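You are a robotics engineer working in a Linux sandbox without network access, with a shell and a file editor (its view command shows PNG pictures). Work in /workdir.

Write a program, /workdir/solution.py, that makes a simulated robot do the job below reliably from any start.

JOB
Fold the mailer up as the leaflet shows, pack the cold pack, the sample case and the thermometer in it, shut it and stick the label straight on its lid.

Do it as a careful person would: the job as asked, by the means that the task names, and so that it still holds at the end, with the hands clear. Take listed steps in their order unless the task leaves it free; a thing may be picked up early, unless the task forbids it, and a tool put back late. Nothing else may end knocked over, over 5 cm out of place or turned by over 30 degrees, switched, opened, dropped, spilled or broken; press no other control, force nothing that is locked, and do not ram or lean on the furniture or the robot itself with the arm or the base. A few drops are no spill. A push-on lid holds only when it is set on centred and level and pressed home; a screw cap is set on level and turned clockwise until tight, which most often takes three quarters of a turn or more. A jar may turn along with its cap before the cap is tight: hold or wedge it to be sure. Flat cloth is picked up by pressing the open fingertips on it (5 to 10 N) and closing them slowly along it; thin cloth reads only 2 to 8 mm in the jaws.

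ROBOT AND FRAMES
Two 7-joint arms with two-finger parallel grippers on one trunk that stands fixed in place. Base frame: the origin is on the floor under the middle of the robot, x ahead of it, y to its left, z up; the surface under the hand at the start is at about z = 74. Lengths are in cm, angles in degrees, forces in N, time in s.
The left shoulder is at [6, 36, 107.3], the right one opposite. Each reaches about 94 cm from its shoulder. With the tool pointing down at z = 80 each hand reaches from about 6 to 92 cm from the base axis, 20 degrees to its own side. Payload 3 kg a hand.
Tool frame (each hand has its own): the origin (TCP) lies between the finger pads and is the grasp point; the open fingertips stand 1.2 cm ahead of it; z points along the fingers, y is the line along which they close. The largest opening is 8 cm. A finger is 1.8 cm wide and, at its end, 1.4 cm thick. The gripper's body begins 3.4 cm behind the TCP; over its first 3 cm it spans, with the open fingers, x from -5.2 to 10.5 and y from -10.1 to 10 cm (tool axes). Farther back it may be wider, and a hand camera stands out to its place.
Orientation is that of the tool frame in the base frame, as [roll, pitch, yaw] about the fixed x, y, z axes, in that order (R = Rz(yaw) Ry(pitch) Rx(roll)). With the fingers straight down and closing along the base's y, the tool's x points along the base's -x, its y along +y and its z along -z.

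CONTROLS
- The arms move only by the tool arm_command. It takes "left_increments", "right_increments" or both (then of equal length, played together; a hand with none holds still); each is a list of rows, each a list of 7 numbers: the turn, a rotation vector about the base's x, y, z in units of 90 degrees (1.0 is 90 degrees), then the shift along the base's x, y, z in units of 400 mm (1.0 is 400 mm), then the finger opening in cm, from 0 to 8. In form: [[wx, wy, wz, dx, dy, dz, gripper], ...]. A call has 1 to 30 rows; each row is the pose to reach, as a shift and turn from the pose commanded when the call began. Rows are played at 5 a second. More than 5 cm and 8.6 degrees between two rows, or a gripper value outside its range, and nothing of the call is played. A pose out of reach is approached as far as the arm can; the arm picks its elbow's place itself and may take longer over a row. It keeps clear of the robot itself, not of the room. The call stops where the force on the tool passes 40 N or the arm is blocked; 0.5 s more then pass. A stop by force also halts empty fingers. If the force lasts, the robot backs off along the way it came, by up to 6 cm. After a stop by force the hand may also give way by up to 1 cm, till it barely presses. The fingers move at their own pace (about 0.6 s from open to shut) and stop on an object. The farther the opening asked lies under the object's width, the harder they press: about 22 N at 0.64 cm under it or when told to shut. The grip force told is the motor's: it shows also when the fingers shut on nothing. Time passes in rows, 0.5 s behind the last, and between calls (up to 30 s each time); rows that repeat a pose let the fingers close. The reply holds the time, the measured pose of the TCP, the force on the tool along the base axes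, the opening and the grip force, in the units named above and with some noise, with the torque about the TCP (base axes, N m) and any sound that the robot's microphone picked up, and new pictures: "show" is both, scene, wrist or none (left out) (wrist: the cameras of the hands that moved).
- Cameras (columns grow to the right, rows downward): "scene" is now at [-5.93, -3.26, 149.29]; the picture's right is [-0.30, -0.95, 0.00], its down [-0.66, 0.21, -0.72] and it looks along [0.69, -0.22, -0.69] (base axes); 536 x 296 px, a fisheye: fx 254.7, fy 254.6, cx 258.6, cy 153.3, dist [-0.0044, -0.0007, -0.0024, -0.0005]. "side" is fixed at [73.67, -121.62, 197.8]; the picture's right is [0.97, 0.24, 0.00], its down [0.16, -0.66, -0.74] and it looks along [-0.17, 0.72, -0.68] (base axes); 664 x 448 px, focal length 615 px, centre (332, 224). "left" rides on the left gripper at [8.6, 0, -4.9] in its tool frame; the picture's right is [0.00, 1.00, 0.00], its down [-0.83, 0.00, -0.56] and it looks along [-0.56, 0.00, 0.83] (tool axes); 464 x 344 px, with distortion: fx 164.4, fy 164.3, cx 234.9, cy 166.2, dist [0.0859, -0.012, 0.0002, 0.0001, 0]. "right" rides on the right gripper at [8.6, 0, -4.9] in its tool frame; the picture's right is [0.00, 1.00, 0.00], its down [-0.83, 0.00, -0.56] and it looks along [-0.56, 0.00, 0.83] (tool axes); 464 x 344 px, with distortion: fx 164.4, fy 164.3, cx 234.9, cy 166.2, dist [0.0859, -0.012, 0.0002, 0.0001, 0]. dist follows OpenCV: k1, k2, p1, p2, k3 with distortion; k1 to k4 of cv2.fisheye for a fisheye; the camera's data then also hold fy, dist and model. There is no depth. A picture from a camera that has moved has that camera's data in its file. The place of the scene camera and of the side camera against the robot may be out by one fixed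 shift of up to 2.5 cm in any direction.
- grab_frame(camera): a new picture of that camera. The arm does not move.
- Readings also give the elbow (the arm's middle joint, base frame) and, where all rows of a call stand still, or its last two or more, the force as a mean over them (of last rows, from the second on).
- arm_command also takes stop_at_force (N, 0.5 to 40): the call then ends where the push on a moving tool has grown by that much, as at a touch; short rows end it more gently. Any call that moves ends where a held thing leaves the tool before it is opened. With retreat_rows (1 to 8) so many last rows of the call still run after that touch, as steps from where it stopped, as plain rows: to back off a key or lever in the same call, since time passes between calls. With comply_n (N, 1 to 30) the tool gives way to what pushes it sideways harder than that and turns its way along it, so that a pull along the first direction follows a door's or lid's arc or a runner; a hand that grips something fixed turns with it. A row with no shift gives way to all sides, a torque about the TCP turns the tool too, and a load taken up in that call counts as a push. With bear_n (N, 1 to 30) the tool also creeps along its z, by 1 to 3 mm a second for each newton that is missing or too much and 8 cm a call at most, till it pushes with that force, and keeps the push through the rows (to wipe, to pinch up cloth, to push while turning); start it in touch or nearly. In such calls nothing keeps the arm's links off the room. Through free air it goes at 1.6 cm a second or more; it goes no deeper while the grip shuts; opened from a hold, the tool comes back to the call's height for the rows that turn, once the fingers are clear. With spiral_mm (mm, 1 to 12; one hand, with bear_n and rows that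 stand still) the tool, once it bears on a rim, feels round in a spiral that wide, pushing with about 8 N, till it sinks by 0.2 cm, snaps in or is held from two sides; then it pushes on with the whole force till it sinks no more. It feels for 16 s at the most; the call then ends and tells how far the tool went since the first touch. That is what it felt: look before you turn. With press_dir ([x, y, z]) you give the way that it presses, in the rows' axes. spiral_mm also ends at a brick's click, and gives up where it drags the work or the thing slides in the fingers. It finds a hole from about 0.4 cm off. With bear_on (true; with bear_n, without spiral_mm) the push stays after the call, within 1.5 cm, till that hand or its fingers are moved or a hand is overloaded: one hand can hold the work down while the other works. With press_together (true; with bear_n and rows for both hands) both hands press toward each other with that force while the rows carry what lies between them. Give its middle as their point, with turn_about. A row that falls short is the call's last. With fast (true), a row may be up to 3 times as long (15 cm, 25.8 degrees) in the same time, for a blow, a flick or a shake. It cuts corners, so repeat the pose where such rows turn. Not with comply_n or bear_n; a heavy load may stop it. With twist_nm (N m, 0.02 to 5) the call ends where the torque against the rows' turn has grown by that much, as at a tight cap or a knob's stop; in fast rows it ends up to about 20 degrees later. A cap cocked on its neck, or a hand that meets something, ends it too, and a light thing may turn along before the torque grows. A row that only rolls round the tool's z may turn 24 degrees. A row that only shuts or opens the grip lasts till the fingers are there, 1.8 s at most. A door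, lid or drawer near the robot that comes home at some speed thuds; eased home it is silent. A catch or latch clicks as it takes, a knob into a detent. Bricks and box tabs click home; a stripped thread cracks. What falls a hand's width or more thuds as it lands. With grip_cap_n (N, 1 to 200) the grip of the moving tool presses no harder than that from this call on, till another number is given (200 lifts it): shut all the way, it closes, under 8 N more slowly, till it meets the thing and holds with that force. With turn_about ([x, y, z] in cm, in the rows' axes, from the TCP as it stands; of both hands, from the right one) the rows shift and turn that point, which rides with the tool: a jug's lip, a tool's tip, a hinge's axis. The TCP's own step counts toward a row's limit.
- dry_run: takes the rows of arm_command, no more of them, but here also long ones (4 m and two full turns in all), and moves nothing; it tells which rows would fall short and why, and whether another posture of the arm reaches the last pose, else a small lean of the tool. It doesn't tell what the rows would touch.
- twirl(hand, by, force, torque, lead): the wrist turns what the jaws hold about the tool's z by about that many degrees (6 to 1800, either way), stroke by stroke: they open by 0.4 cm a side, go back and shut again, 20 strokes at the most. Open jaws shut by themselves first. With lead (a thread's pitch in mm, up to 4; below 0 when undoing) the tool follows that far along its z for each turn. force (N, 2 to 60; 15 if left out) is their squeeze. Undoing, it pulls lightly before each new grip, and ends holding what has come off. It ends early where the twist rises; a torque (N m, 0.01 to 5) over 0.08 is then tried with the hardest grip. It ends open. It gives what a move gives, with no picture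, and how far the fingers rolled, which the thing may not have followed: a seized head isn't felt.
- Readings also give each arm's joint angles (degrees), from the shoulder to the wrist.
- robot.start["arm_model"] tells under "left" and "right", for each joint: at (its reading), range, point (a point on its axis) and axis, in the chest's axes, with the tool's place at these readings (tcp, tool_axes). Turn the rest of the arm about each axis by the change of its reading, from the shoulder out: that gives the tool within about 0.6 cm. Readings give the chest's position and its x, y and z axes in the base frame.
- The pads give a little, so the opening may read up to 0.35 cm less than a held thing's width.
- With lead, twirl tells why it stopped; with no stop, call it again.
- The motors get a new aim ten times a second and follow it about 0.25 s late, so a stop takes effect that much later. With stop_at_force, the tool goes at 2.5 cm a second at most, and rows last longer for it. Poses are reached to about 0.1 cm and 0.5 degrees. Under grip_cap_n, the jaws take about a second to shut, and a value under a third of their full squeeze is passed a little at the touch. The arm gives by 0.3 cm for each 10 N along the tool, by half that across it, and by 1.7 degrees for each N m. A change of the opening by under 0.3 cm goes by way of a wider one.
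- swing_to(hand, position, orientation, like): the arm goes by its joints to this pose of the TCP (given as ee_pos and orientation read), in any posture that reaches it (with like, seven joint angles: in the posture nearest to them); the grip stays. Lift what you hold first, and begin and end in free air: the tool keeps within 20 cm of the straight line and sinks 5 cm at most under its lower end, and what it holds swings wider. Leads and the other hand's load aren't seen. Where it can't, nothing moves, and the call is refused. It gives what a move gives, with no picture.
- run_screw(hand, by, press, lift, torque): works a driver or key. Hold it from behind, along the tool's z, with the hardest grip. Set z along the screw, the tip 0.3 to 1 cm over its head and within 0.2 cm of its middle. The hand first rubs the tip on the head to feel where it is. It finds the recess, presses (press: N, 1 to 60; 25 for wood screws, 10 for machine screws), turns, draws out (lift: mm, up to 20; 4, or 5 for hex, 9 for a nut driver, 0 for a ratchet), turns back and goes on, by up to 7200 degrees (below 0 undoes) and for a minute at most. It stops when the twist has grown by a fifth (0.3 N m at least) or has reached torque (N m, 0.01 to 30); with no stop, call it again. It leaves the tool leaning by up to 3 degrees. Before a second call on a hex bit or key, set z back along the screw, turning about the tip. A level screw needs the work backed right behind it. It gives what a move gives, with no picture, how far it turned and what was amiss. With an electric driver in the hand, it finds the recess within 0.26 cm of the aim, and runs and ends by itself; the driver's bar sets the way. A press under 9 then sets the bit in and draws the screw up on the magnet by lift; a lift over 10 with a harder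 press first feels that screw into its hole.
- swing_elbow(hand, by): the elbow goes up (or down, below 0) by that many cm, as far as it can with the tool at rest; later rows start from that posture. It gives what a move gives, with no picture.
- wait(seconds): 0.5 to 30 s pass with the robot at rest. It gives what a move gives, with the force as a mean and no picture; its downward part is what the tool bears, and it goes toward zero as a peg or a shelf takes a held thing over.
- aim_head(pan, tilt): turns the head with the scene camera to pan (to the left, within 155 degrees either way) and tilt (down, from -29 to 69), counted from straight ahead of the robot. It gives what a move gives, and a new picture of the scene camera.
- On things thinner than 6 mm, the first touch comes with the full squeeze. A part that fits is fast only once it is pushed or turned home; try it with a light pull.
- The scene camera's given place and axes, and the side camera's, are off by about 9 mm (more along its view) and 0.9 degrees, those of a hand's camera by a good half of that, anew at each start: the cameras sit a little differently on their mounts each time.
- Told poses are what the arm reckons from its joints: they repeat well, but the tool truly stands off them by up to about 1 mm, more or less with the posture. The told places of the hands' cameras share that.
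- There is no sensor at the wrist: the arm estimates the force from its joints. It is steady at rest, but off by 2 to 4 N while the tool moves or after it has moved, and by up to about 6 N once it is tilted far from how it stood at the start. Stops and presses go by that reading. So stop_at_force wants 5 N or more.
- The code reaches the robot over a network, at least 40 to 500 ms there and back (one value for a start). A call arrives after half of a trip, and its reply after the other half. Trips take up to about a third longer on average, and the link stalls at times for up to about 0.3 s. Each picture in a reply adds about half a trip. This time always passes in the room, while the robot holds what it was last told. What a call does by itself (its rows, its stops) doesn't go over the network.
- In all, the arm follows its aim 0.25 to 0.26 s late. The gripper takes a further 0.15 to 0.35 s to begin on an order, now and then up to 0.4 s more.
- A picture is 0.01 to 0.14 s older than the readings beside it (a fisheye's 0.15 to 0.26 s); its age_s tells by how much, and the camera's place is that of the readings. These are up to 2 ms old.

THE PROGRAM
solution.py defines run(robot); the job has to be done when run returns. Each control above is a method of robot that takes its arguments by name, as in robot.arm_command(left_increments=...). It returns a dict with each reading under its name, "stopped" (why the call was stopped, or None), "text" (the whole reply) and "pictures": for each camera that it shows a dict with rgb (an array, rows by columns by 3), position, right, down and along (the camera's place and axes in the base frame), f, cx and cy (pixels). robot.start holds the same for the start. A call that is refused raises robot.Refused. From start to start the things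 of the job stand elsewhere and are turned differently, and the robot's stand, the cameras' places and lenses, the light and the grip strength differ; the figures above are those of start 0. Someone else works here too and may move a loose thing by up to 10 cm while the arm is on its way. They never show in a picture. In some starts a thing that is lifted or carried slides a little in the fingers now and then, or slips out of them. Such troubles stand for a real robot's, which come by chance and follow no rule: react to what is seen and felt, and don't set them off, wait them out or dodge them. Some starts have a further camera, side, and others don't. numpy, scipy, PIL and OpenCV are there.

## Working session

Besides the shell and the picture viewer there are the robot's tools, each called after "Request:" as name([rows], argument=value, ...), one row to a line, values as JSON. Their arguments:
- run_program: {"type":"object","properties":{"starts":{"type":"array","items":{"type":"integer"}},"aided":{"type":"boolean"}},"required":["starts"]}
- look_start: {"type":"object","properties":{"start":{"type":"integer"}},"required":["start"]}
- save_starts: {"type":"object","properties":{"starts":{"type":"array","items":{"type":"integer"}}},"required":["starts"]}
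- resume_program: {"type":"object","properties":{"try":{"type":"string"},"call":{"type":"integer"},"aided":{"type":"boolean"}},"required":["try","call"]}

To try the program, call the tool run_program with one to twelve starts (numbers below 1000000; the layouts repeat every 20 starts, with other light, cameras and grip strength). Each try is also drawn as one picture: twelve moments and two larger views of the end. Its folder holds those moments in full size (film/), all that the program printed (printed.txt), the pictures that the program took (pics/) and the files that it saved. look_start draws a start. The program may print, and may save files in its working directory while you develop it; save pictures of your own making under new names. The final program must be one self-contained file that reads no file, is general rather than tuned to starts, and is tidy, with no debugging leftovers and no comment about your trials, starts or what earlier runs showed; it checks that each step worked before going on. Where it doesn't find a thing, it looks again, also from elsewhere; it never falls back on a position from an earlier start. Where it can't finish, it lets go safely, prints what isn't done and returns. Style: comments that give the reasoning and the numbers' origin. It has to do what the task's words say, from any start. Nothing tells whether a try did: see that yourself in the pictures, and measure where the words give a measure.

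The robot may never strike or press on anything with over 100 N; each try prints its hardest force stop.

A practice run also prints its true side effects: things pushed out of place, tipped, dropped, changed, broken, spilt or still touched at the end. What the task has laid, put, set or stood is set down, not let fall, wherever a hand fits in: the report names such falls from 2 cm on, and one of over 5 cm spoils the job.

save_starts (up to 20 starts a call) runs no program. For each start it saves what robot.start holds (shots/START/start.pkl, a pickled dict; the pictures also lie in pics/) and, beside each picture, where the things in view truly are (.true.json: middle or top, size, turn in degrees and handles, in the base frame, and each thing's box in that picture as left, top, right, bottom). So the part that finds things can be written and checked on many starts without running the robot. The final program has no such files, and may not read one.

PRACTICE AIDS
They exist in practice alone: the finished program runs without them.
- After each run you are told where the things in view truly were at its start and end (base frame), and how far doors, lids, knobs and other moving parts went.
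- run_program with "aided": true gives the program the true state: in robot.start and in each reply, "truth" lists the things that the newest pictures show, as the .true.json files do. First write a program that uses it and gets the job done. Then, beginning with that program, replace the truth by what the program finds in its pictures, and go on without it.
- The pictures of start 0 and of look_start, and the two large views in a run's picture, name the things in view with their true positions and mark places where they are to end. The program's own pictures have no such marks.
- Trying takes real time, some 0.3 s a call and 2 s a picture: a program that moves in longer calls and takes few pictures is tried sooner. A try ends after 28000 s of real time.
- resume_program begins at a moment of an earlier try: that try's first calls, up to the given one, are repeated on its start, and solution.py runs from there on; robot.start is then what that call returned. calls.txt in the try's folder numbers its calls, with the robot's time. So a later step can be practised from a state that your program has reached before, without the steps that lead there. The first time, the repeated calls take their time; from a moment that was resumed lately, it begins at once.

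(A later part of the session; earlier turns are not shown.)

```bash
cd /workdir; cat src/p7_pack.py src/p8_run.py src/dbg.py dev/mk.py dev/lg.sh
```

```text
# ------------------------------------------------------------------ packing, shutting, labelling

# Per item: the fingertips' height over its foot when it is gripped; in the box its u, the hand's
# lean (which lifts the hand's body over the nearer side wall) and the fingertips' height.
STOWAGE = {'cold pack': (0.45, 4.6, 11, 1.9), 'sample case': (0.45, -4.6, -11, 1.9),
           'thermometer': (0.55, 0, 0, 2.55)}
HAND_RADIUS = 11.5


class Packer(Folder):
    """Does the rest of the job."""

    def grasp(self, name):
        """The left hand's pose across an item's width, and how near the wall its body comes."""
        options = []
        for camera in (90, -90):
            pose = self.items[name].pose(STOWAGE[name][0] * Z, axes(camera), ITEMS[name][0] + 1.8)
            gap = self.wall - (pose.tip + np.concatenate(hand_shape(0)) @ pose.R.T)[:, 1].max()
            options.append((self.rig.posture('left', pose)[1] + 80 * (gap < 1), pose, gap))
        return min(options, key=lambda option: option[0])[1:]

    def free_spot(self, name, room=99):
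        """The nearest spot for an item that the left hand can reach and get its fingers round."""
        for other, frame in self.items.items():
            if other != name:
                room = np.minimum(room, distance_to(GRID, frame, footprint(other)))
        usable = (self.table_top(7) & (GRID_Y < self.wall - HAND_RADIUS - 1) & (GRID_Y > 18)
                  & (abs(GRID_X - 52) < 20))
        cost = (10 * np.maximum(0, np.hypot(*ITEMS[name][:2]) / 2 + 2 - room)
                + np.linalg.norm(GRID - self.items[name].origin, axis=-1))
        return GRID[usable][cost[usable].argmin()]

    def reach_item(self, name, hover):
        """Brings the left hand over an item, turning it clear of the wall, and looks again."""
        rig, item = self.rig, self.items[name]
        if np.linalg.norm(turn_between(rig.aim['left'].R, hover.R)) > 15:
            self.leave_wall(16)
            tip = [max(hover.tip[0], 38), min(hover.tip[1], self.wall - 17), TABLE_Z + 16]
            rig.swing('left', hover._replace(tip=np.array(tip)))
        rig.move('left', hover._replace(grip=8), rest=2)
        self.see_item(name, rig.look('left'))
        return apart(item, self.items[name], 180) < 3

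    def leave_wall(self, height):
        self.rig.rise('left', height)
        self.rig.shift('left', Y * min(0, self.wall - 17 - self.rig.aim['left'].tip[1]))

    def pull_from_wall(self, name):
        """The hand's body doesn't fit over this item: draws it out under the fingertips."""
        item, R = self.items[name], axes(-90, -90, 20)
        if self.reach_item(name, Pose(item.point(9 * Z), R, 8)):
            item, spot = self.items[name], self.free_spot(name)
            self.rig.press('left', Pose(item.point((ITEMS[name][2] + 0.7) * Z), R, 0), 3)
            self.rig.shift('left', spot - item.origin, step=0.3)
            self.rig.rise('left', 9)
            self.items[name] = Frame(*spot[:2], item.yaw)

    def pick(self, name):
        for _ in range(6):
            pose, gap = self.grasp(name)
            if gap < 1:
                self.pull_from_wall(name)
            elif self.reach_item(name, pose._replace(tip=pose.tip + 9 * Z)):
                pose, gap = self.grasp(name)
                if gap > 0.3 and np.linalg.norm(turn_between(self.rig.aim['left'].R, pose.R)) < 20:
                    self.rig.move('left', pose._replace(tip=pose.tip + 3 * Z), pose, step=1.5)
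                    self.rig.grip('left', 0)
                    return self.feel_item(name)
        raise Failed(f'the hand does not get at the {name}')

    def feel_item(self, name):
        if abs(self.rig.opening('left') - ITEMS[name][0]) > 0.5:
            raise Failed(f'the {name} is not in the fingers')

    def make_way(self):
        """Sets aside the items that lie where the blank is going to be turned and folded."""
        place = self.box.place()
        room = distance_to(GRID, self.box, [rect(-5, 5, -16, 0)])
        for step in ('back wall', 'left flap', 'right ears', 'left roll'):
            for place in [place] + self.way(place, step):
                room = np.minimum(room, distance_to(GRID, Frame(*place), FLAT if step == 'back wall' else FLAPS))
        for name in sorted(self.items, key=lambda name: -self.items[name].origin[1]):
            if room[distance_to(GRID, self.items[name], footprint(name)) < 0.5].min() < 1:
                self.pick(name)
                item, spot = self.items[name], self.free_spot(name, room)
                for by in (3 * Z, spot - item.origin, -2 * Z):   # just over the other items
                    self.rig.shift('left', by, step=1.5)
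                self.feel_item(name)
                self.rig.touch('left', 0.95)
                self.rig.grip('left', ITEMS[name][0] + 1.5)
                self.items[name] = Frame(*spot[:2], item.yaw)
                self.leave_wall(12)
        self.rig.home('left')

    def in_box(self, name):
        """Looks down into the box for an item."""
        view = self.rig.look_at('left', self.box.point([0, 0, 2]), self.box.yaw - 90, 22, 34)
        inside = distance_to(GRID, self.box, [rect(-9.5, 9.5, -6, 6)]) < 0
        return (from_above([view], name, 2) * inside).sum() > 0.4 * ITEMS[name][0] * ITEMS[name][1]

    def pack(self, name):
        rig, (_, u, lean, z) = self.rig, STOWAGE[name]
        self.watch('right')
        self.find_item(name)
        if distance_to(self.items[name].origin, self.box, [rect(-9, 9, -5, 5)]) > 0:
            self.pick(name)
            R = axes(-90, 180, lean)
            self.leave_wall(10)
            for spot in ([-28, -4, 10], [u, -1, 10]):   # it turns at the first, clear of the lid's wing
                self.feel_item(name)
                box = self.approach('left', lambda box: box.pose(spot, R))
            self.feel_item(name)
            rig.move('left', box.pose([u, 0.4, 9], R), box.pose([u, 0.4, z + 2.4], R), step=1.5)
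            rig.touch('left', 2.4, 8)
            rig.grip('left', ITEMS[name][0] + 0.45)
            rig.draw_back('left', 9)
            rig.move('left', box.pose([-8, -6, 22], axes(-90), 8))
            if not self.in_box(name):
                raise Failed(f'the {name} is not in the box')
        del self.items[name]

    def take_side(self, hand):
        if self.holder != hand:
            self.let_go()
            self.watch(hand)
            box = self.approach(hand, lambda box: side_pose(box, hand, 4, 7))
            self.rig.move(hand, side_pose(box, hand, 4, 4), side_pose(box, hand, 3))
            self.pinch(hand, side_pose(box, hand), 3 * CARD)
        self.carry(self.way(self.box.place(), 'box'))
        self.watch(OTHER[hand])

    def fold_wing(self, hand):
        """Pushes a wing round and pinches it nearly flat on the lid; it then stays square."""
        self.take_side(OTHER[hand])
        rig, box = self.rig, self.box
        aside = wing_pose(box, hand, 0, -4, 3)
        aside = aside._replace(tip=aside.tip + 6 * Z)
        rig.swing(hand, aside._replace(tip=aside.tip - 7 * box.R[:, 1]))
        rig.move(hand, aside, wing_pose(box, hand, 0, 1.2, 3), wing_pose(box, hand, 0, 1.2))
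        rig.move(hand, *[wing_pose(box, hand, a) for a in (15, 30, 50, 70, 90, 110, 130, 155)], step=0.6)
        rig.move(hand, lid_edge_pose(box, hand, 6.3, -0.45, 1.05), rest=3)
        rig.move(hand, *[wing_pose(box, hand, a) for a in (155, 130, 110, 91)],
                 wing_pose(box, hand, 90, 0, 2), step=0.6)
        rig.move(hand, aside._replace(tip=aside.tip - 7 * box.R[:, 1]))
        self.folds[hand + ' wing'] = 90
        self.check(hand, **{hand + '_wing': 75})

    def fold_tuck(self):
        """Creases the tuck far enough for a finger to get behind it."""
        self.take_side('left')
        rig, box = self.rig, self.box
        rig.move('right', tuck_pinch_pose(box, 90, 0, 6, 9), tuck_pinch_pose(box, 90, 0, 6))
        if abs(rig.grip('right', 0) - CARD) > 0.2:
            raise Failed('the fingers have missed the tuck')
        rig.move('right', *[tuck_pinch_pose(box, *angles) for angles in
                            ((92, 15), (98, 35), (105, 55), (112, 72), (95, 35))], turn=4)
        rig.grip('right', 3)
        rig.draw_back('right', 6)
        self.folds['tuck'] = 32
        self.check('right', tuck=22)

    def shut_lid(self):
        """One finger on the tuck brings the lid down and steers the tuck in behind the front wall."""
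        rig = self.rig
        self.let_go()
        self.watch('left')
        box = self.approach('left', lambda box: box.pose([0, 9, 28], axes(180)))

        def steer(*stages):
            rig.move('left', *[tuck_push_pose(box, *stage) for stage in stages], step=0.6, turn=4)

        def backstop(u, v, z):   # the right hand keeps the box from sliding away under that push
            return box.pose([u, 7.55 + v, 5.3 + z], axes(90, 90, 28), 8)
        steer((95, 33, 1), (95, 38), (93, 52), (90, 68), (87, 86), (82, 97), (72, 106), (62, 110))
        rig.swing('right', backstop(26, 2, 14))
        rig.move('right', backstop(0, 2.5, 3), backstop(0, 1.5, 0))
        rig.move('right', backstop(0, 0, 0), step=0.5)
        steer((48, 112), (36, 112), (27, 112), (22, 109), (19, 105), (19, 104, 1))
        R = rot(X, 10) @ axes(180, 180, 15)
        rig.move('left', box.pose([0, -8, 14], R))
        rig.move('right', backstop(0, 2.5, 3), backstop(26, 2, 14))
        rig.move('left', *[box.pose([0, 8 - 11.8 * cosd(a), 6.6 + low_corner(R) + 11.8 * sind(a)], R)
                           for a in (34, 20, 10, 4, 0, -1)], step=0.4)
        rig.rise('left', 16)
        self.folds.update(lid=90, tuck=89, back=90)
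        self.check('left', lid=84, tuck=75)

    def stick_label(self):
        """Peels the label by its free end, rolls it down from its far end, and presses it on."""
        rig, tilt = self.rig, 42
        self.watch('left')
        self.see_label()

        def hand_on(frame, v, z, turn, grip=0):
            return frame.pose([0, v, z], rot(X, 90 - tilt) @ axes(180 * (turn > 0), 0, turn), grip)

        def on_lid(box):   # as in the leaflet: upright, a little right of the middle
            return Frame(*box.point(1.5 * X)[:2], box.yaw, TABLE_Z + LID_TOP)

        def astride(back, grip, up=0):
            return hand_on(self.label, -2.35 - back * cosd(tilt), back * sind(tilt) + up, turn, grip)
        # The fingers come from a corner, since the arm can't get straight before the feeder.
        turn = min((45, -45, 60, -60), key=lambda turn: abs(turn) + sum(
            rig.posture('right', hand_on(frame, -3.5, 1, turn))[1] for frame in (self.label, on_lid(self.box))))
        rig.swing('right', astride(6, 5, 8))
        rig.move('right', astride(4, 5), astride(1.2, 5), step=1)
        rig.move('right', astride(1.2, 2.5, 0.2), rest=3)
        rig.move('right', astride(1.2, 0, 0.6), rest=3)
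        rig.move('right', *[hand_on(self.label, v, z, turn) for v, z in
                            ((-3.25, 1.8), (-2.95, 2.8), (-2.45, 4.8), (-2.25, 7.8))], step=0.3)
        rig.rise('right', 18)
        lid = on_lid(self.approach('right', lambda box: hand_on(on_lid(box), -1, 9, turn)))
        rig.move('right', *[hand_on(lid, v, z, turn) for v, z in
                            ((-1, 6.3), (-2.15, 5), (-2.95, 3.6), (-3.3, 2.5), (-3.35, 1.8))], step=0.3)
        rig.move('right', hand_on(lid, -2.95, 2.25, turn, 1.2), rest=3)
        rig.move('right', hand_on(lid, -7, 2.25, turn, 1.2), step=0.2)
        rig.rise('right', 18)
        rig.swing('right', lid.pose([0, 3, 10], axes(-90)))
        for v in (3.6, 1.2, -1.2, -3.6):
            rig.press('right', lid.pose([0, v, 0.7], axes(-90), 2), 4)
            rig.rise('right', 9)
        view = rig.look_at('right', lid.origin, lid.yaw - 90, 25, 26)
        label, share = fit_block(view, 'paper', LABEL, lid, 4)
        if share < 0.6 or abs(wrap(label.yaw - lid.yaw, 180)) > 8:
            raise Failed('the label does not lie straight on the lid')

    def back_off(self):
        """Takes both hands off whatever they touch and parks them."""
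        rig = self.rig
        self.let_go()
        for hand in sorted(HANDS, key=lambda hand: -rig.pose(hand).tip[2]):
            rig.sync(hand)
            if rig.aim[hand].tip[2] < TABLE_Z + 24:
                rig.grip(hand, min(8, rig.opening(hand) + 1.5))
                rig.draw_back(hand, 7)
                rig.rise(hand, 24)
            rig.home(hand)


def run(robot):
    job = Packer(Rig(robot))
    for name, step, *args in steps(job):
        for _ in range(TRIES):
            try:
                step(*args)
                break
            except (Failed, robot.Refused) as why:
                if _ < TRIES - 1: job.back_off()
        else:
            return


def steps(job):
    return [('find the things', job.survey),
            ('make room for the blank', job.make_way),
            ('fold the front wall', job.lift_front_wall),
            ('fold the back wall', job.fold_back_wall),
            ('fold the left ears', job.fold_left_ears),
            ('raise the left flap', job.raise_left_flap),
            ('bend the right ears', job.bend_right_ears),
            ('lock the left side', job.lock_left_side),
            ('fold the right ears', job.fold_right_ears),
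            ('raise the right flap', job.raise_right_flap),
            ('lock the right side', job.lock_right_side),
            *[(f'pack the {name}', job.pack, name) for name in ITEMS],
            ('fold the right wing', job.fold_wing, 'right'),
            ('fold the tuck', job.fold_tuck),
            ('fold the left wing', job.fold_wing, 'left'),
            ('shut the lid', job.shut_lid),
            ('stick the label on', job.stick_label),
            ('take the hands away', job.back_off)]


# ---- development only ----
import pickle, traceback, builtins, time, base64
def log(*a):
    with open('log.txt','a') as f: f.write(' '.join(map(str,a))+'\n')
def print(*a): log('PRINT',*a)
def fm(a,n=1): return ','.join(f'{x:.{n}f}' for x in np.ravel(a))
TRUTH={}; NEW={}; COUNT=[0,0]; JOB=[]
def short(n): return ''.join(w[0] for w in n.split()).upper()
def tname(n):
    w=n.split()[-1]
    return 'mailer '+{'front':'front wall','back':'back wall','tuck':'tuck flap'}.get(n, n.replace('outer','outer wall').replace('inner','inner wall').replace('top','wall top').replace('wing','lid wing'))
class Spy:
    def __init__(s,r):
        s.r=r; s.start=dict(r.start); s.Refused=r.Refused; s.note(r.start)
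        s.start.setdefault('arm_model',AM)
    def note(s,r):
        if r.get('truth'):
            NEW.clear(); NEW.update({t['name']:t for t in r['truth']}); TRUTH.update(NEW)
    def __getattr__(s,n):
        def f(**k):
            COUNT[1]+=1
            r=getattr(s.r,n)(**k); s.note(r)
            if n!='grab_frame':
                extra=[l for l in r['text'].split('\n') if not l.startswith(('clock','left_','right_','chest','head pan','left joints allow','right joints allow','stops so far')) and 'as was asked' not in l]
                fr=[f for f in traceback.extract_stack() if f.name in vars(Packer) or f.name in vars(Folder) or f.name in vars(Scene)]
                at=' '.join(f'{f.name}:{f.lineno}' for f in fr[-2:])
                if extra: log('   TEXT',COUNT[1],at,' | '.join(extra)[:170])
                F=[np.linalg.norm(r[h+'_contact_force']) for h in HANDS]
                with open('trace.txt','a') as f: f.write(f"{COUNT[1]} {at} "+' '.join(f"{h[0]}:{fm(r[h+'_ee_pos'],2)} f{fm(r[h+'_contact_force'],0)} o{r[h+'_opening']} q{fm(np.array(r[h+'_joint angles'])[2:],0)}" for h in HANDS)+'\n')
            return r
        return f
_init=Rig.__init__
Rig.__init__=lambda s,r:_init(s,Spy(r))
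def state(j): return {**{k:(v.place().tolist()+[v.origin[2]] if isinstance(v,Frame) else v) for k,v in vars(j).items() if k not in('rig','items')},'items':{n:f.place() for n,f in j.items.items()},'mount':j.rig.mount,'cast':j.rig.cast,'aim':{h:tuple(p) for h,p in j.rig.aim.items()},'count':list(COUNT)}
_sinit=Folder.__init__
def sinit(s,rig):
    _sinit(s,rig); JOB.append(s)
    if RESUME:
        d=pickle.loads(base64.b64decode(RESUME)); COUNT[:]=d.pop('count')
        rig.mount,rig.cast=d.pop('mount'),d.pop('cast'); rig.aim={h:Pose(*p) for h,p in d.pop('aim').items()}
        s.items={n:Frame(*p) for n,p in d.pop('items').items()}; s.box=Frame(*d.pop('box')); s.label=Frame(*d.pop('label')); vars(s).update(d)
Folder.__init__=sinit
_look=Rig.look
def look(s,hand):
    NEW.clear(); v=_look(s,hand); COUNT[0]+=1
    r=dict(s.reading); r.update(truth=list(NEW.values()),mount=s.mount,cast=s.cast,hand=hand,state=state(JOB[0]),pictures={hand:r['pictures'][hand]})
    pickle.dump(r,open(f'k{COUNT[0]:03d}.pkl','wb'))
    return v
Rig.look=look
def err(F,n,period=360):
    if n not in NEW: return fm(F.place())
    t=NEW[n]; return fm(F.place(),0)+' err '+fm([*(F.origin[:2]-t['centre'][:2]),wrap(F.yaw-t['yaw'],period)])
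_fit=Scene.fit_box; SH=[0]
def fit(s,*a):
    r=_fit(s,*a); SH[0]=max(SH[0],r[1]); return r
Scene.fit_box=fit
_see=Scene.see_box; LAST={}
def see(s,view,*unsure):
    SH[0]=0; ok=_see(s,view,*unsure); out=[]
    for n,a in s.folds.items():
        t=NEW.get(tname(n),{}).get('now')
        if n in unsure or (t is not None and (abs(t-LAST.get(n,0))>4)): out.append(f'{short(n)}={a:.0f}'+('' if t is None else f'/{t:.0f}')); LAST[n]=t or 0
    log(f'  k{COUNT[0]}{view.hand[0]} {SH[0]:.2f}',err(s.box,'mailer'),*out); return ok
Scene.see_box=see
_fb=fit_block
def fit_block(view,m,*a):
    F,sh=_fb(view,m,*a); log(f'  k{COUNT[0]} {m} {sh:.2f}',err(F,'label' if m=='paper' else [n for n in ITEMS if ITEMS[n]==a[0]][0],180)); return F,sh
_steps=steps
def steps(job):
    def wrapped(i,name,step):
        def f(*a):
            log(f'== {i} {name} call {COUNT[1]} t={job.rig.reading["clock"]:.0f}')
            if i: pickle.dump(state(job),open(f'state{i}_{COUNT[1]}.pkl','wb'))
            try: step(*a)
            except Exception as e:
                log('FAIL',repr(e)[:200],*[f'{f.name}:{f.lineno}' for f in traceback.extract_tb(e.__traceback__)[1:]])
                for c in ('side','scene','left','right'):
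                    try: cv2.imwrite(f'fail{COUNT[1]}_{c}.png',job.rig.robot.grab_frame(camera=c)['pictures'][c]['rgb'][:,:,::-1])
                    except Exception: pass
                log('  truth',*[f"{short(n)[1:]}={t['now']:.0f}" for n,t in sorted(TRUTH.items()) if abs(t.get('now',0))>2],TRUTH.get('mailer',{}).get('centre'),TRUTH.get('mailer',{}).get('yaw'))
                raise
            if not i: log('  table',job.edge,job.leaflet,job.wall,job.leaflet_end,'label',fm(job.label.place()),'mount',fm(job.rig.mount['left']),fm(job.rig.mount['right']))
        return f
    return [(n,wrapped(i,n,s),*a) for i,(n,s,*a) in enumerate(_steps(job))][FIRST:LAST_STEP+1]
#!/usr/bin/env python3
"""mk.py [last_step] [state file]: dev build"""
import os,sys,glob,base64,re
last=int(sys.argv[1]) if len(sys.argv)>1 else 99; res=None; first=0
if len(sys.argv)>2:
    f=sorted(glob.glob(sys.argv[2]))[0]; res=base64.b64encode(open(f,'rb').read()).decode(); first,call=map(int,re.search(r'state(\d+)_(\d+)',f).groups()); print('resume',f,'call',call)
src=''.join(open(f).read() for f in sorted(glob.glob('/workdir/src/p[0-9]*.py'))+['/workdir/src/am.py','/workdir/src/dbg.py'])
open('/workdir/solution.py','w').write(src+f'TRIES={os.environ.get("T",1)}; FIRST={first}; LAST_STEP={last}; RESUME={res!r}\n')
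compile(src,'s','exec')
#!/bin/bash
# lg.sh [grep -v pattern]: logs of the newest call
cd /workdir; n=$(ls runs | tail -1 | cut -d_ -f1); for d in runs/${n}_*; do echo "## $d"; grep -vE "${1:-^$}" $d/log.txt | cut -c1-${W:-210}; done; date +%T
```

```bash
cd /workdir; ls runs | tail -8; dev/lg.sh 'item|paper'; for d in runs/047_*; do echo $d; grep lift_front $d/trace.txt | cut -c1-170 | sed 's/lift_front_wall//' | head -34; done
```

```text
044_start20
044_start23
045_start24
045_start29
046_start24
046_start29
047_start24
047_start29
## runs/047_start24
== 0 find the things call 0 t=0
  table 25.5 75.5 53.5 23.0 label 57.4,-37.9,-79.5 mount -0.5,0.7,0.1,0.1,-0.1,0.4 0.1,0.4,-0.7,0.2,-0.5,0.0
== 1 make room for the blank call 34 t=60
== 2 fold the front wall call 50 t=88
  k12l 0.99 38,-4,248 err 0.1,-0.2,-0.4
  k13l 0.99 38,-4,248 err 0.1,-0.2,-0.4
   TEXT 75 lift_front_wall:1069 stopped in row 18 (left hand): the force on the tool passed its limit at 40 N (the readings are from after the stop); the commanded pose is now the measured one
FAIL Failed('the arm stopped: stopped in row 18 (left hand): the force on the tool passed its limit at 40 N (the readings are from after the stop); the commanded pose is now the measured one') lift_front_wall:1
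  truth FW=20 [39.2, -4.6, 74.1] -110.0
== 2 fold the front wall call 89 t=168
  k14l 0.98 41,-5,249 err 0.7,-0.3,0.2 F=9/20
  k15l 0.99 41,-5,249 err 0.5,-0.3,0.3
  k16l 0.99 38,-4,250 err 0.2,-0.2,-0.5 F=2/8
FAIL Failed('the front panel stands at 2 degrees only') lift_front_wall:1076 check:951
  truth FW=8 [38.2, -4.0, 74.1] -110.0
## runs/047_start29
== 0 find the things call 0 t=0
  table 35.5 85.5 53.5 53.5 label 49.8,-40.9,-92.0 mount 0.2,0.6,-1.3,-0.3,-0.4,0.3 0.2,0.1,-0.1,-0.3,-0.2,0.0
== 1 make room for the blank call 34 t=65
== 2 fold the front wall call 36 t=68
  k11l 0.99 52,-3,275 err -0.0,-0.3,-0.3
  k12l 0.99 52,-3,275 err -0.0,-0.3,-0.3
   TEXT 56 lift_front_wall:1068 stopped in row 1 (right hand): the force on the tool passed its limit at 40 N (the readings are from after the stop); the commanded pose is now the measured one
FAIL Failed('the arm stopped: stopped in row 1 (right hand): the force on the tool passed its limit at 40 N (the readings are from after the stop); the commanded pose is now the measured one') lift_front_wall:1
  truth FW=12 [52.3, -2.5, 74.1] -84.0
== 2 fold the front wall call 70 t=135
  k13l 1.00 53,-3,275 err -0.0,-0.3,-0.8 F=2/12
  k14l 0.99 53,-3,275 err -0.0,-0.3,-0.7
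   TEXT 96 lift_front_wall:1069 stopped in row 19 (left hand): the force on the tool passed its limit at 40 N (the readings are from after the stop); the commanded pose is now the measured one
FAIL Failed('the arm stopped: stopped in row 19 (left hand): the force on the tool passed its limit at 40 N (the readings are from after the stop); the commanded pose is now the measured one') lift_front_wall:1
  truth FW=22 [53.8, -2.3, 74.1] -83.0
15:48:35
runs/047_start24
51 :1045 l:45.02,30.99,102.17 f-0,2,1 o4.72 q-1,151,-0,53,8 r:23.14,-6.82,91.18 f0,-2,1 o8.01 q1,167,1,32,-9
54 :1046 approach:958 l:32.57,13.99,99.16 f1,1,0 o8.01 q-2,170,9,34,-34 r:24.43,-1.06,80.20 f2,-2,1 o0.0 q3,156,-2,12,-4
57 :1052 l:32.61,13.85,99.20 f-0,2,-0 o8.01 q-2,170,9,34,-34 r:27.77,-2.52,76.10 f-0,-1,1 o0.0 q2,153,-3,6,-9
58 :1053 l:32.61,13.85,99.18 f-0,2,0 o8.01 q-2,170,9,34,-34 r:27.78,-2.48,75.53 f-0,-2,0 o0.0 q1,153,-3,5,-8
59 :1057 l:32.58,13.87,99.19 f-0,1,1 o8.01 q-2,170,9,34,-34 r:24.02,-0.88,75.80 f-1,-0,2 o0.0 q1,154,-3,6,-3
60 :1059 l:46.02,6.05,91.02 f-0,1,-0 o8.01 q-2,129,37,56,-106 r:24.12,-0.92,75.81 f-2,-2,0 o0.0 q1,154,-3,6,-3
61 :1060 l:40.96,-2.44,76.47 f-1,2,1 o0.0 q8,125,48,37,-111 r:24.09,-0.91,75.82 f-1,-0,-1 o0.0 q1,154,-3,6,-3
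62 :1060 l:40.95,-2.42,76.06 f-1,2,1 o0.0 q8,125,48,37,-111 r:24.11,-0.92,75.81 f1,-0,-1 o0.0 q1,154,-3,6,-3
63 :1060 l:40.93,-2.42,75.80 f-6,5,20 o0.0 q8,125,49,36,-112 r:24.08,-0.91,75.82 f1,-1,-1 o0.0 q1,154,-3,6,-3
64 :1068 l:40.94,-2.42,75.80 f-5,6,19 o0.0 q8,124,49,36,-112 r:24.02,-0.88,75.28 f-0,-1,1 o0.0 q1,154,-3,5,-3
65 :1068 l:40.94,-2.42,75.80 f-5,5,19 o0.0 q8,124,49,36,-112 r:24.08,-0.97,75.30 f-1,-0,2 o0.0 q1,154,-3,5,-3
66 :1068 l:40.95,-2.43,75.80 f-5,6,19 o0.0 q8,124,49,36,-112 r:24.15,-0.96,75.23 f-1,-0,2 o0.0 q1,154,-3,5,-3
67 :1069 l:41.35,-2.50,75.81 f3,1,16 o0.0 q8,124,49,36,-112 r:24.83,-1.37,75.24 f-11,1,1 o0.0 q1,154,-3,5,-4
68 :1070 l:41.49,-2.49,75.82 f5,1,14 o0.0 q8,124,49,36,-112 r:26.32,-2.03,79.26 f-12,0,4 o0.0 q2,155,-2,11,-7
69 :1071 l:41.47,-2.48,75.81 f5,2,14 o0.0 q8,124,49,36,-112 r:23.89,-0.90,76.22 f0,-1,2 o0.0 q1,154,-3,6,-2
70 :1068 l:41.46,-2.48,75.81 f4,2,14 o0.0 q8,124,49,36,-112 r:24.08,-0.91,75.28 f-0,-1,2 o0.0 q1,154,-4,5,-2
71 :1069 l:41.44,-2.47,75.81 f3,2,14 o0.0 q8,124,49,36,-112 r:25.21,-1.40,75.30 f-6,2,2 o0.0 q1,154,-4,5,-4
72 :1070 l:41.41,-2.51,75.80 f4,2,15 o0.0 q8,124,49,36,-112 r:26.75,-2.10,78.68 f-4,1,-2 o0.0 q2,155,-3,10,-7
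73 :1071 l:41.41,-2.50,75.80 f4,1,14 o0.0 q8,124,49,36,-112 r:23.89,-0.91,76.18 f-1,-2,1 o0.0 q1,154,-4,6,-1
74 :1068 l:41.40,-2.50,75.80 f4,1,15 o0.0 q8,124,49,36,-112 r:24.07,-0.95,75.25 f-0,1,0 o0.0 q1,154,-4,4,-1
75 :1069 l:41.45,-2.48,76.10 f-2,3,5 o1.33 q8,124,49,36,-112 r:25.10,-1.42,75.36 f-1,-2,0 o0.0 q0,154,-5,5,-3
90 :1045 l:45.02,30.99,102.25 f0,2,1 o2.8 q2,150,1,53,7 r:23.20,-6.82,91.21 f-0,-0,1 o1.5 q1,167,1,32,-9
93 :1046 approach:958 l:32.58,13.88,99.16 f1,2,-0 o8.01 q-0,170,12,34,-36 r:27.04,-2.31,80.17 f0,1,0 o0.0 q1,156,-1,13,-11
96 :1052 l:35.37,13.03,99.15 f1,2,0 o8.01 q-2,166,12,32,-38 r:30.25,-3.51,76.15 f0,-3,2 o0.0 q1,152,-1,7,-15
97 :1053 l:35.38,13.03,99.14 f1,2,0 o8.01 q-2,166,12,32,-38 r:30.17,-3.51,75.58 f-1,-1,2 o0.0 q1,152,-1,6,-15
98 :1057 l:35.41,13.00,99.14 f1,1,-1 o8.01 q-2,166,12,32,-38 r:26.50,-2.20,75.94 f-1,-2,2 o0.0 q-1,154,-2,5,-9
99 :1059 l:48.27,5.45,91.04 f-0,3,0 o8.01 q-1,125,37,56,-104 r:26.54,-2.16,75.84 f-0,-1,1 o0.0 q-0,154,-2,5,-9
100 :1060 l:43.39,-3.17,76.51 f0,2,0 o0.0 q9,121,45,38,-107 r:26.54,-2.16,75.85 f-2,0,1 o0.0 q-0,154,-2,5,-9
101 :1060 l:43.39,-3.08,76.05 f-1,2,2 o0.0 q9,121,45,37,-108 r:26.53,-2.18,75.92 f-1,-0,2 o0.0 q-0,154,-2,5,-9
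102 :1060 l:43.40,-3.07,75.80 f-7,6,19 o0.0 q10,121,46,37,-108 r:26.52,-2.18,75.92 f-1,-0,1 o0.0 q-0,154,-2,5,-9
103 :1068 l:43.41,-3.08,75.80 f-7,6,20 o0.0 q10,121,46,37,-108 r:26.51,-2.14,75.53 f-2,-4,9 o0.0 q1,154,-1,5,-10
104 :1068 l:43.41,-3.08,75.80 f-7,5,19 o0.0 q10,121,46,37,-108 r:26.51,-2.14,75.53 f-0,-6,14 o0.0 q0,154,-1,5,-10
105 :1068 l:43.41,-3.08,75.80 f-6,5,18 o0.0 q10,121,46,37,-108 r:26.51,-2.14,75.52 f-1,-10,21 o0.0 q0,154,-1,5,-10
106 :1069 l:43.61,-3.10,75.80 f-2,3,16 o0.0 q10,121,46,36,-108 r:27.40,-2.38,75.53 f-6,3,8 o0.0 q1,153,-2,5,-11
runs/047_start29
37 :1045 l:44.97,30.97,102.19 f0,-0,1 o8.01 q1,151,0,53,7 r:39.34,-11.76,91.21 f0,-0,1 o8.01 q5,154,0,33,-59
40 :1046 approach:958 l:46.26,16.45,99.16 f1,1,-1 o8.01 q-6,152,16,33,-53 r:37.89,-6.25,80.24 f-1,-2,1 o0.0 q3,149,-2,16,-50
43 :1052 l:46.19,16.31,99.19 f0,1,0 o8.01 q-6,151,16,33,-53 r:37.50,-6.26,75.79 f-0,0,1 o0.0 q2,147,-4,10,-48
44 :1053 l:46.20,16.31,99.19 f0,0,0 o8.01 q-6,151,16,33,-53 r:37.51,-6.27,75.17 f-0,-1,1 o0.0 q2,147,-4,9,-48
45 :1057 l:46.20,16.31,99.19 f0,0,1 o8.01 q-6,151,16,33,-53 r:37.51,-6.26,75.45 f-1,0,-1 o0.0 q2,147,-4,9,-48
46 :1059 l:53.94,9.93,91.02 f0,1,1 o8.01 q0,127,44,47,-93 r:37.52,-6.23,75.47 f-1,1,0 o0.0 q2,147,-4,9,-48
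47 :1060 l:53.18,0.10,76.53 f-2,1,2 o0.0 q9,115,53,32,-98 r:37.49,-6.22,75.48 f-0,0,-0 o0.0 q2,147,-4,9,-48
48 :1060 l:53.23,0.11,76.08 f-0,1,2 o0.0 q9,115,53,31,-98 r:37.50,-6.23,75.47 f0,1,-0 o0.0 q2,147,-4,9,-48
49 :1060 l:53.20,0.11,75.83 f-6,3,18 o0.0 q9,115,53,31,-98 r:37.47,-6.22,75.49 f0,0,0 o0.0 q2,147,-4,9,-48
50 :1068 l:53.21,0.11,75.83 f-6,3,18 o0.0 q9,115,53,31,-98 r:37.53,-6.24,75.25 f-0,0,0 o0.0 q2,147,-4,9,-48
51 :1068 l:53.21,0.11,75.83 f-6,3,18 o0.0 q9,115,53,31,-98 r:37.46,-6.26,75.19 f-1,0,0 o0.0 q2,147,-4,9,-48
52 :1069 l:53.50,0.15,75.84 f2,2,16 o0.0 q9,115,54,30,-98 r:38.40,-6.26,75.19 f-11,-1,4 o0.0 q2,145,-4,10,-49
53 :1070 l:53.69,0.23,75.87 f6,1,14 o0.0 q9,114,54,30,-98 r:39.95,-6.16,79.04 f-11,-3,2 o0.0 q4,145,-3,17,-51
54 :1071 l:53.67,0.23,75.87 f5,2,14 o0.0 q9,114,54,31,-98 r:37.33,-6.24,76.25 f-0,0,-1 o0.0 q2,148,-5,10,-48
55 :1068 l:53.66,0.23,75.87 f4,2,15 o0.0 q9,114,54,31,-98 r:37.42,-6.26,75.26 f0,1,0 o0.0 q2,147,-5,9,-48
56 :1068 l:53.67,0.24,75.99 f-1,1,4 o0.0 q9,115,54,30,-98 r:37.50,-6.21,75.19 f-0,1,-0 o1.4 q2,147,-5,9,-48
71 :1045 l:44.99,31.01,102.17 f1,1,0 o1.5 q1,151,0,53,7 r:39.40,-11.88,91.18 f-1,1,0 o1.5 q6,154,1,33,-60
74 :1046 approach:958 l:46.21,16.23,99.18 f-0,1,1 o8.01 q-6,151,15,33,-52 r:39.01,-6.21,80.20 f-1,-0,0 o0.0 q3,147,-2,17,-52
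77 :1052 l:47.34,16.49,99.18 f0,2,0 o8.01 q-6,150,15,33,-53 r:38.63,-6.16,75.83 f-1,0,0 o0.0 q2,146,-4,10,-50
78 :1053 l:47.35,16.49,99.17 f0,1,1 o8.01 q-6,150,15,33,-53 r:38.63,-6.21,75.18 f0,0,2 o0.0 q2,145,-4,9,-50
79 :1057 l:47.36,16.49,99.17 f0,1,1 o8.01 q-6,150,15,33,-53 r:38.70,-6.12,75.52 f-0,0,-0 o0.0 q1,145,-4,11,-50
80 :1059 l:54.92,10.16,91.01 f-1,2,2 o8.01 q0,125,44,48,-93 r:38.71,-6.14,75.51 f-1,2,-1 o0.0 q1,145,-4,11,-50
81 :1060 l:54.22,0.35,76.53 f-1,2,2 o0.0 q9,114,53,32,-97 r:38.69,-6.13,75.52 f1,1,-0 o0.0 q1,145,-4,11,-50
82 :1060 l:54.28,0.38,76.08 f-1,2,3 o0.0 q8,113,54,32,-98 r:38.70,-6.15,75.51 f-1,0,1 o0.0 q1,145,-4,11,-50
83 :1060 l:54.30,0.36,75.86 f-6,3,18 o0.0 q8,113,54,32,-98 r:38.68,-6.14,75.52 f1,0,0 o0.0 q1,145,-4,11,-50
84 :1068 l:54.30,0.36,75.86 f-6,3,18 o0.0 q8,113,54,32,-98 r:38.60,-6.14,75.25 f0,1,-0 o0.0 q2,145,-4,10,-50
85 :1068 l:54.31,0.36,75.86 f-6,3,19 o0.0 q8,113,54,32,-98 r:38.66,-6.16,75.20 f1,1,-0 o0.0 q2,145,-4,10,-50
86 :1069 l:54.53,0.41,75.87 f0,1,18 o0.0 q8,113,54,32,-98 r:39.68,-6.15,75.24 f-6,-0,0 o0.0 q2,144,-4,10,-51
87 :1070 l:54.57,0.41,75.87 f1,0,16 o0.0 q8,113,54,32,-98 r:41.35,-5.93,79.04 f-4,1,-3 o0.0 q3,143,-3,17,-53
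88 :1071 l:54.58,0.41,75.87 f1,0,16 o0.0 q8,113,54,32,-98 r:38.43,-6.15,76.21 f0,-1,1 o0.0 q2,146,-4,11,-49
89 :1068 l:54.58,0.41,75.87 f1,0,16 o0.0 q8,113,54,32,-98 r:38.59,-6.20,75.22 f0,0,1 o0.0 q2,145,-5,10,-49
90 :1068 l:54.58,0.41,75.87 f1,0,16 o0.0 q8,113,54,32,-98 r:38.71,-6.11,75.24 f0,0,1 o0.0 q2,145,-5,10,-49
91 :1068 l:54.58,0.41,75.87 f1,0,16 o0.0 q8,113,54,32,-98 r:38.68,-6.23,75.25 f0,-0,2 o0.0 q2,145,-5,10,-49
92 :1069 l:54.68,0.46,75.87 f4,1,15 o0.0 q8,113,54,32,-98 r:39.73,-6.05,75.28 f-10,-3,4 o0.0 q2,144,-5,11,-50
```

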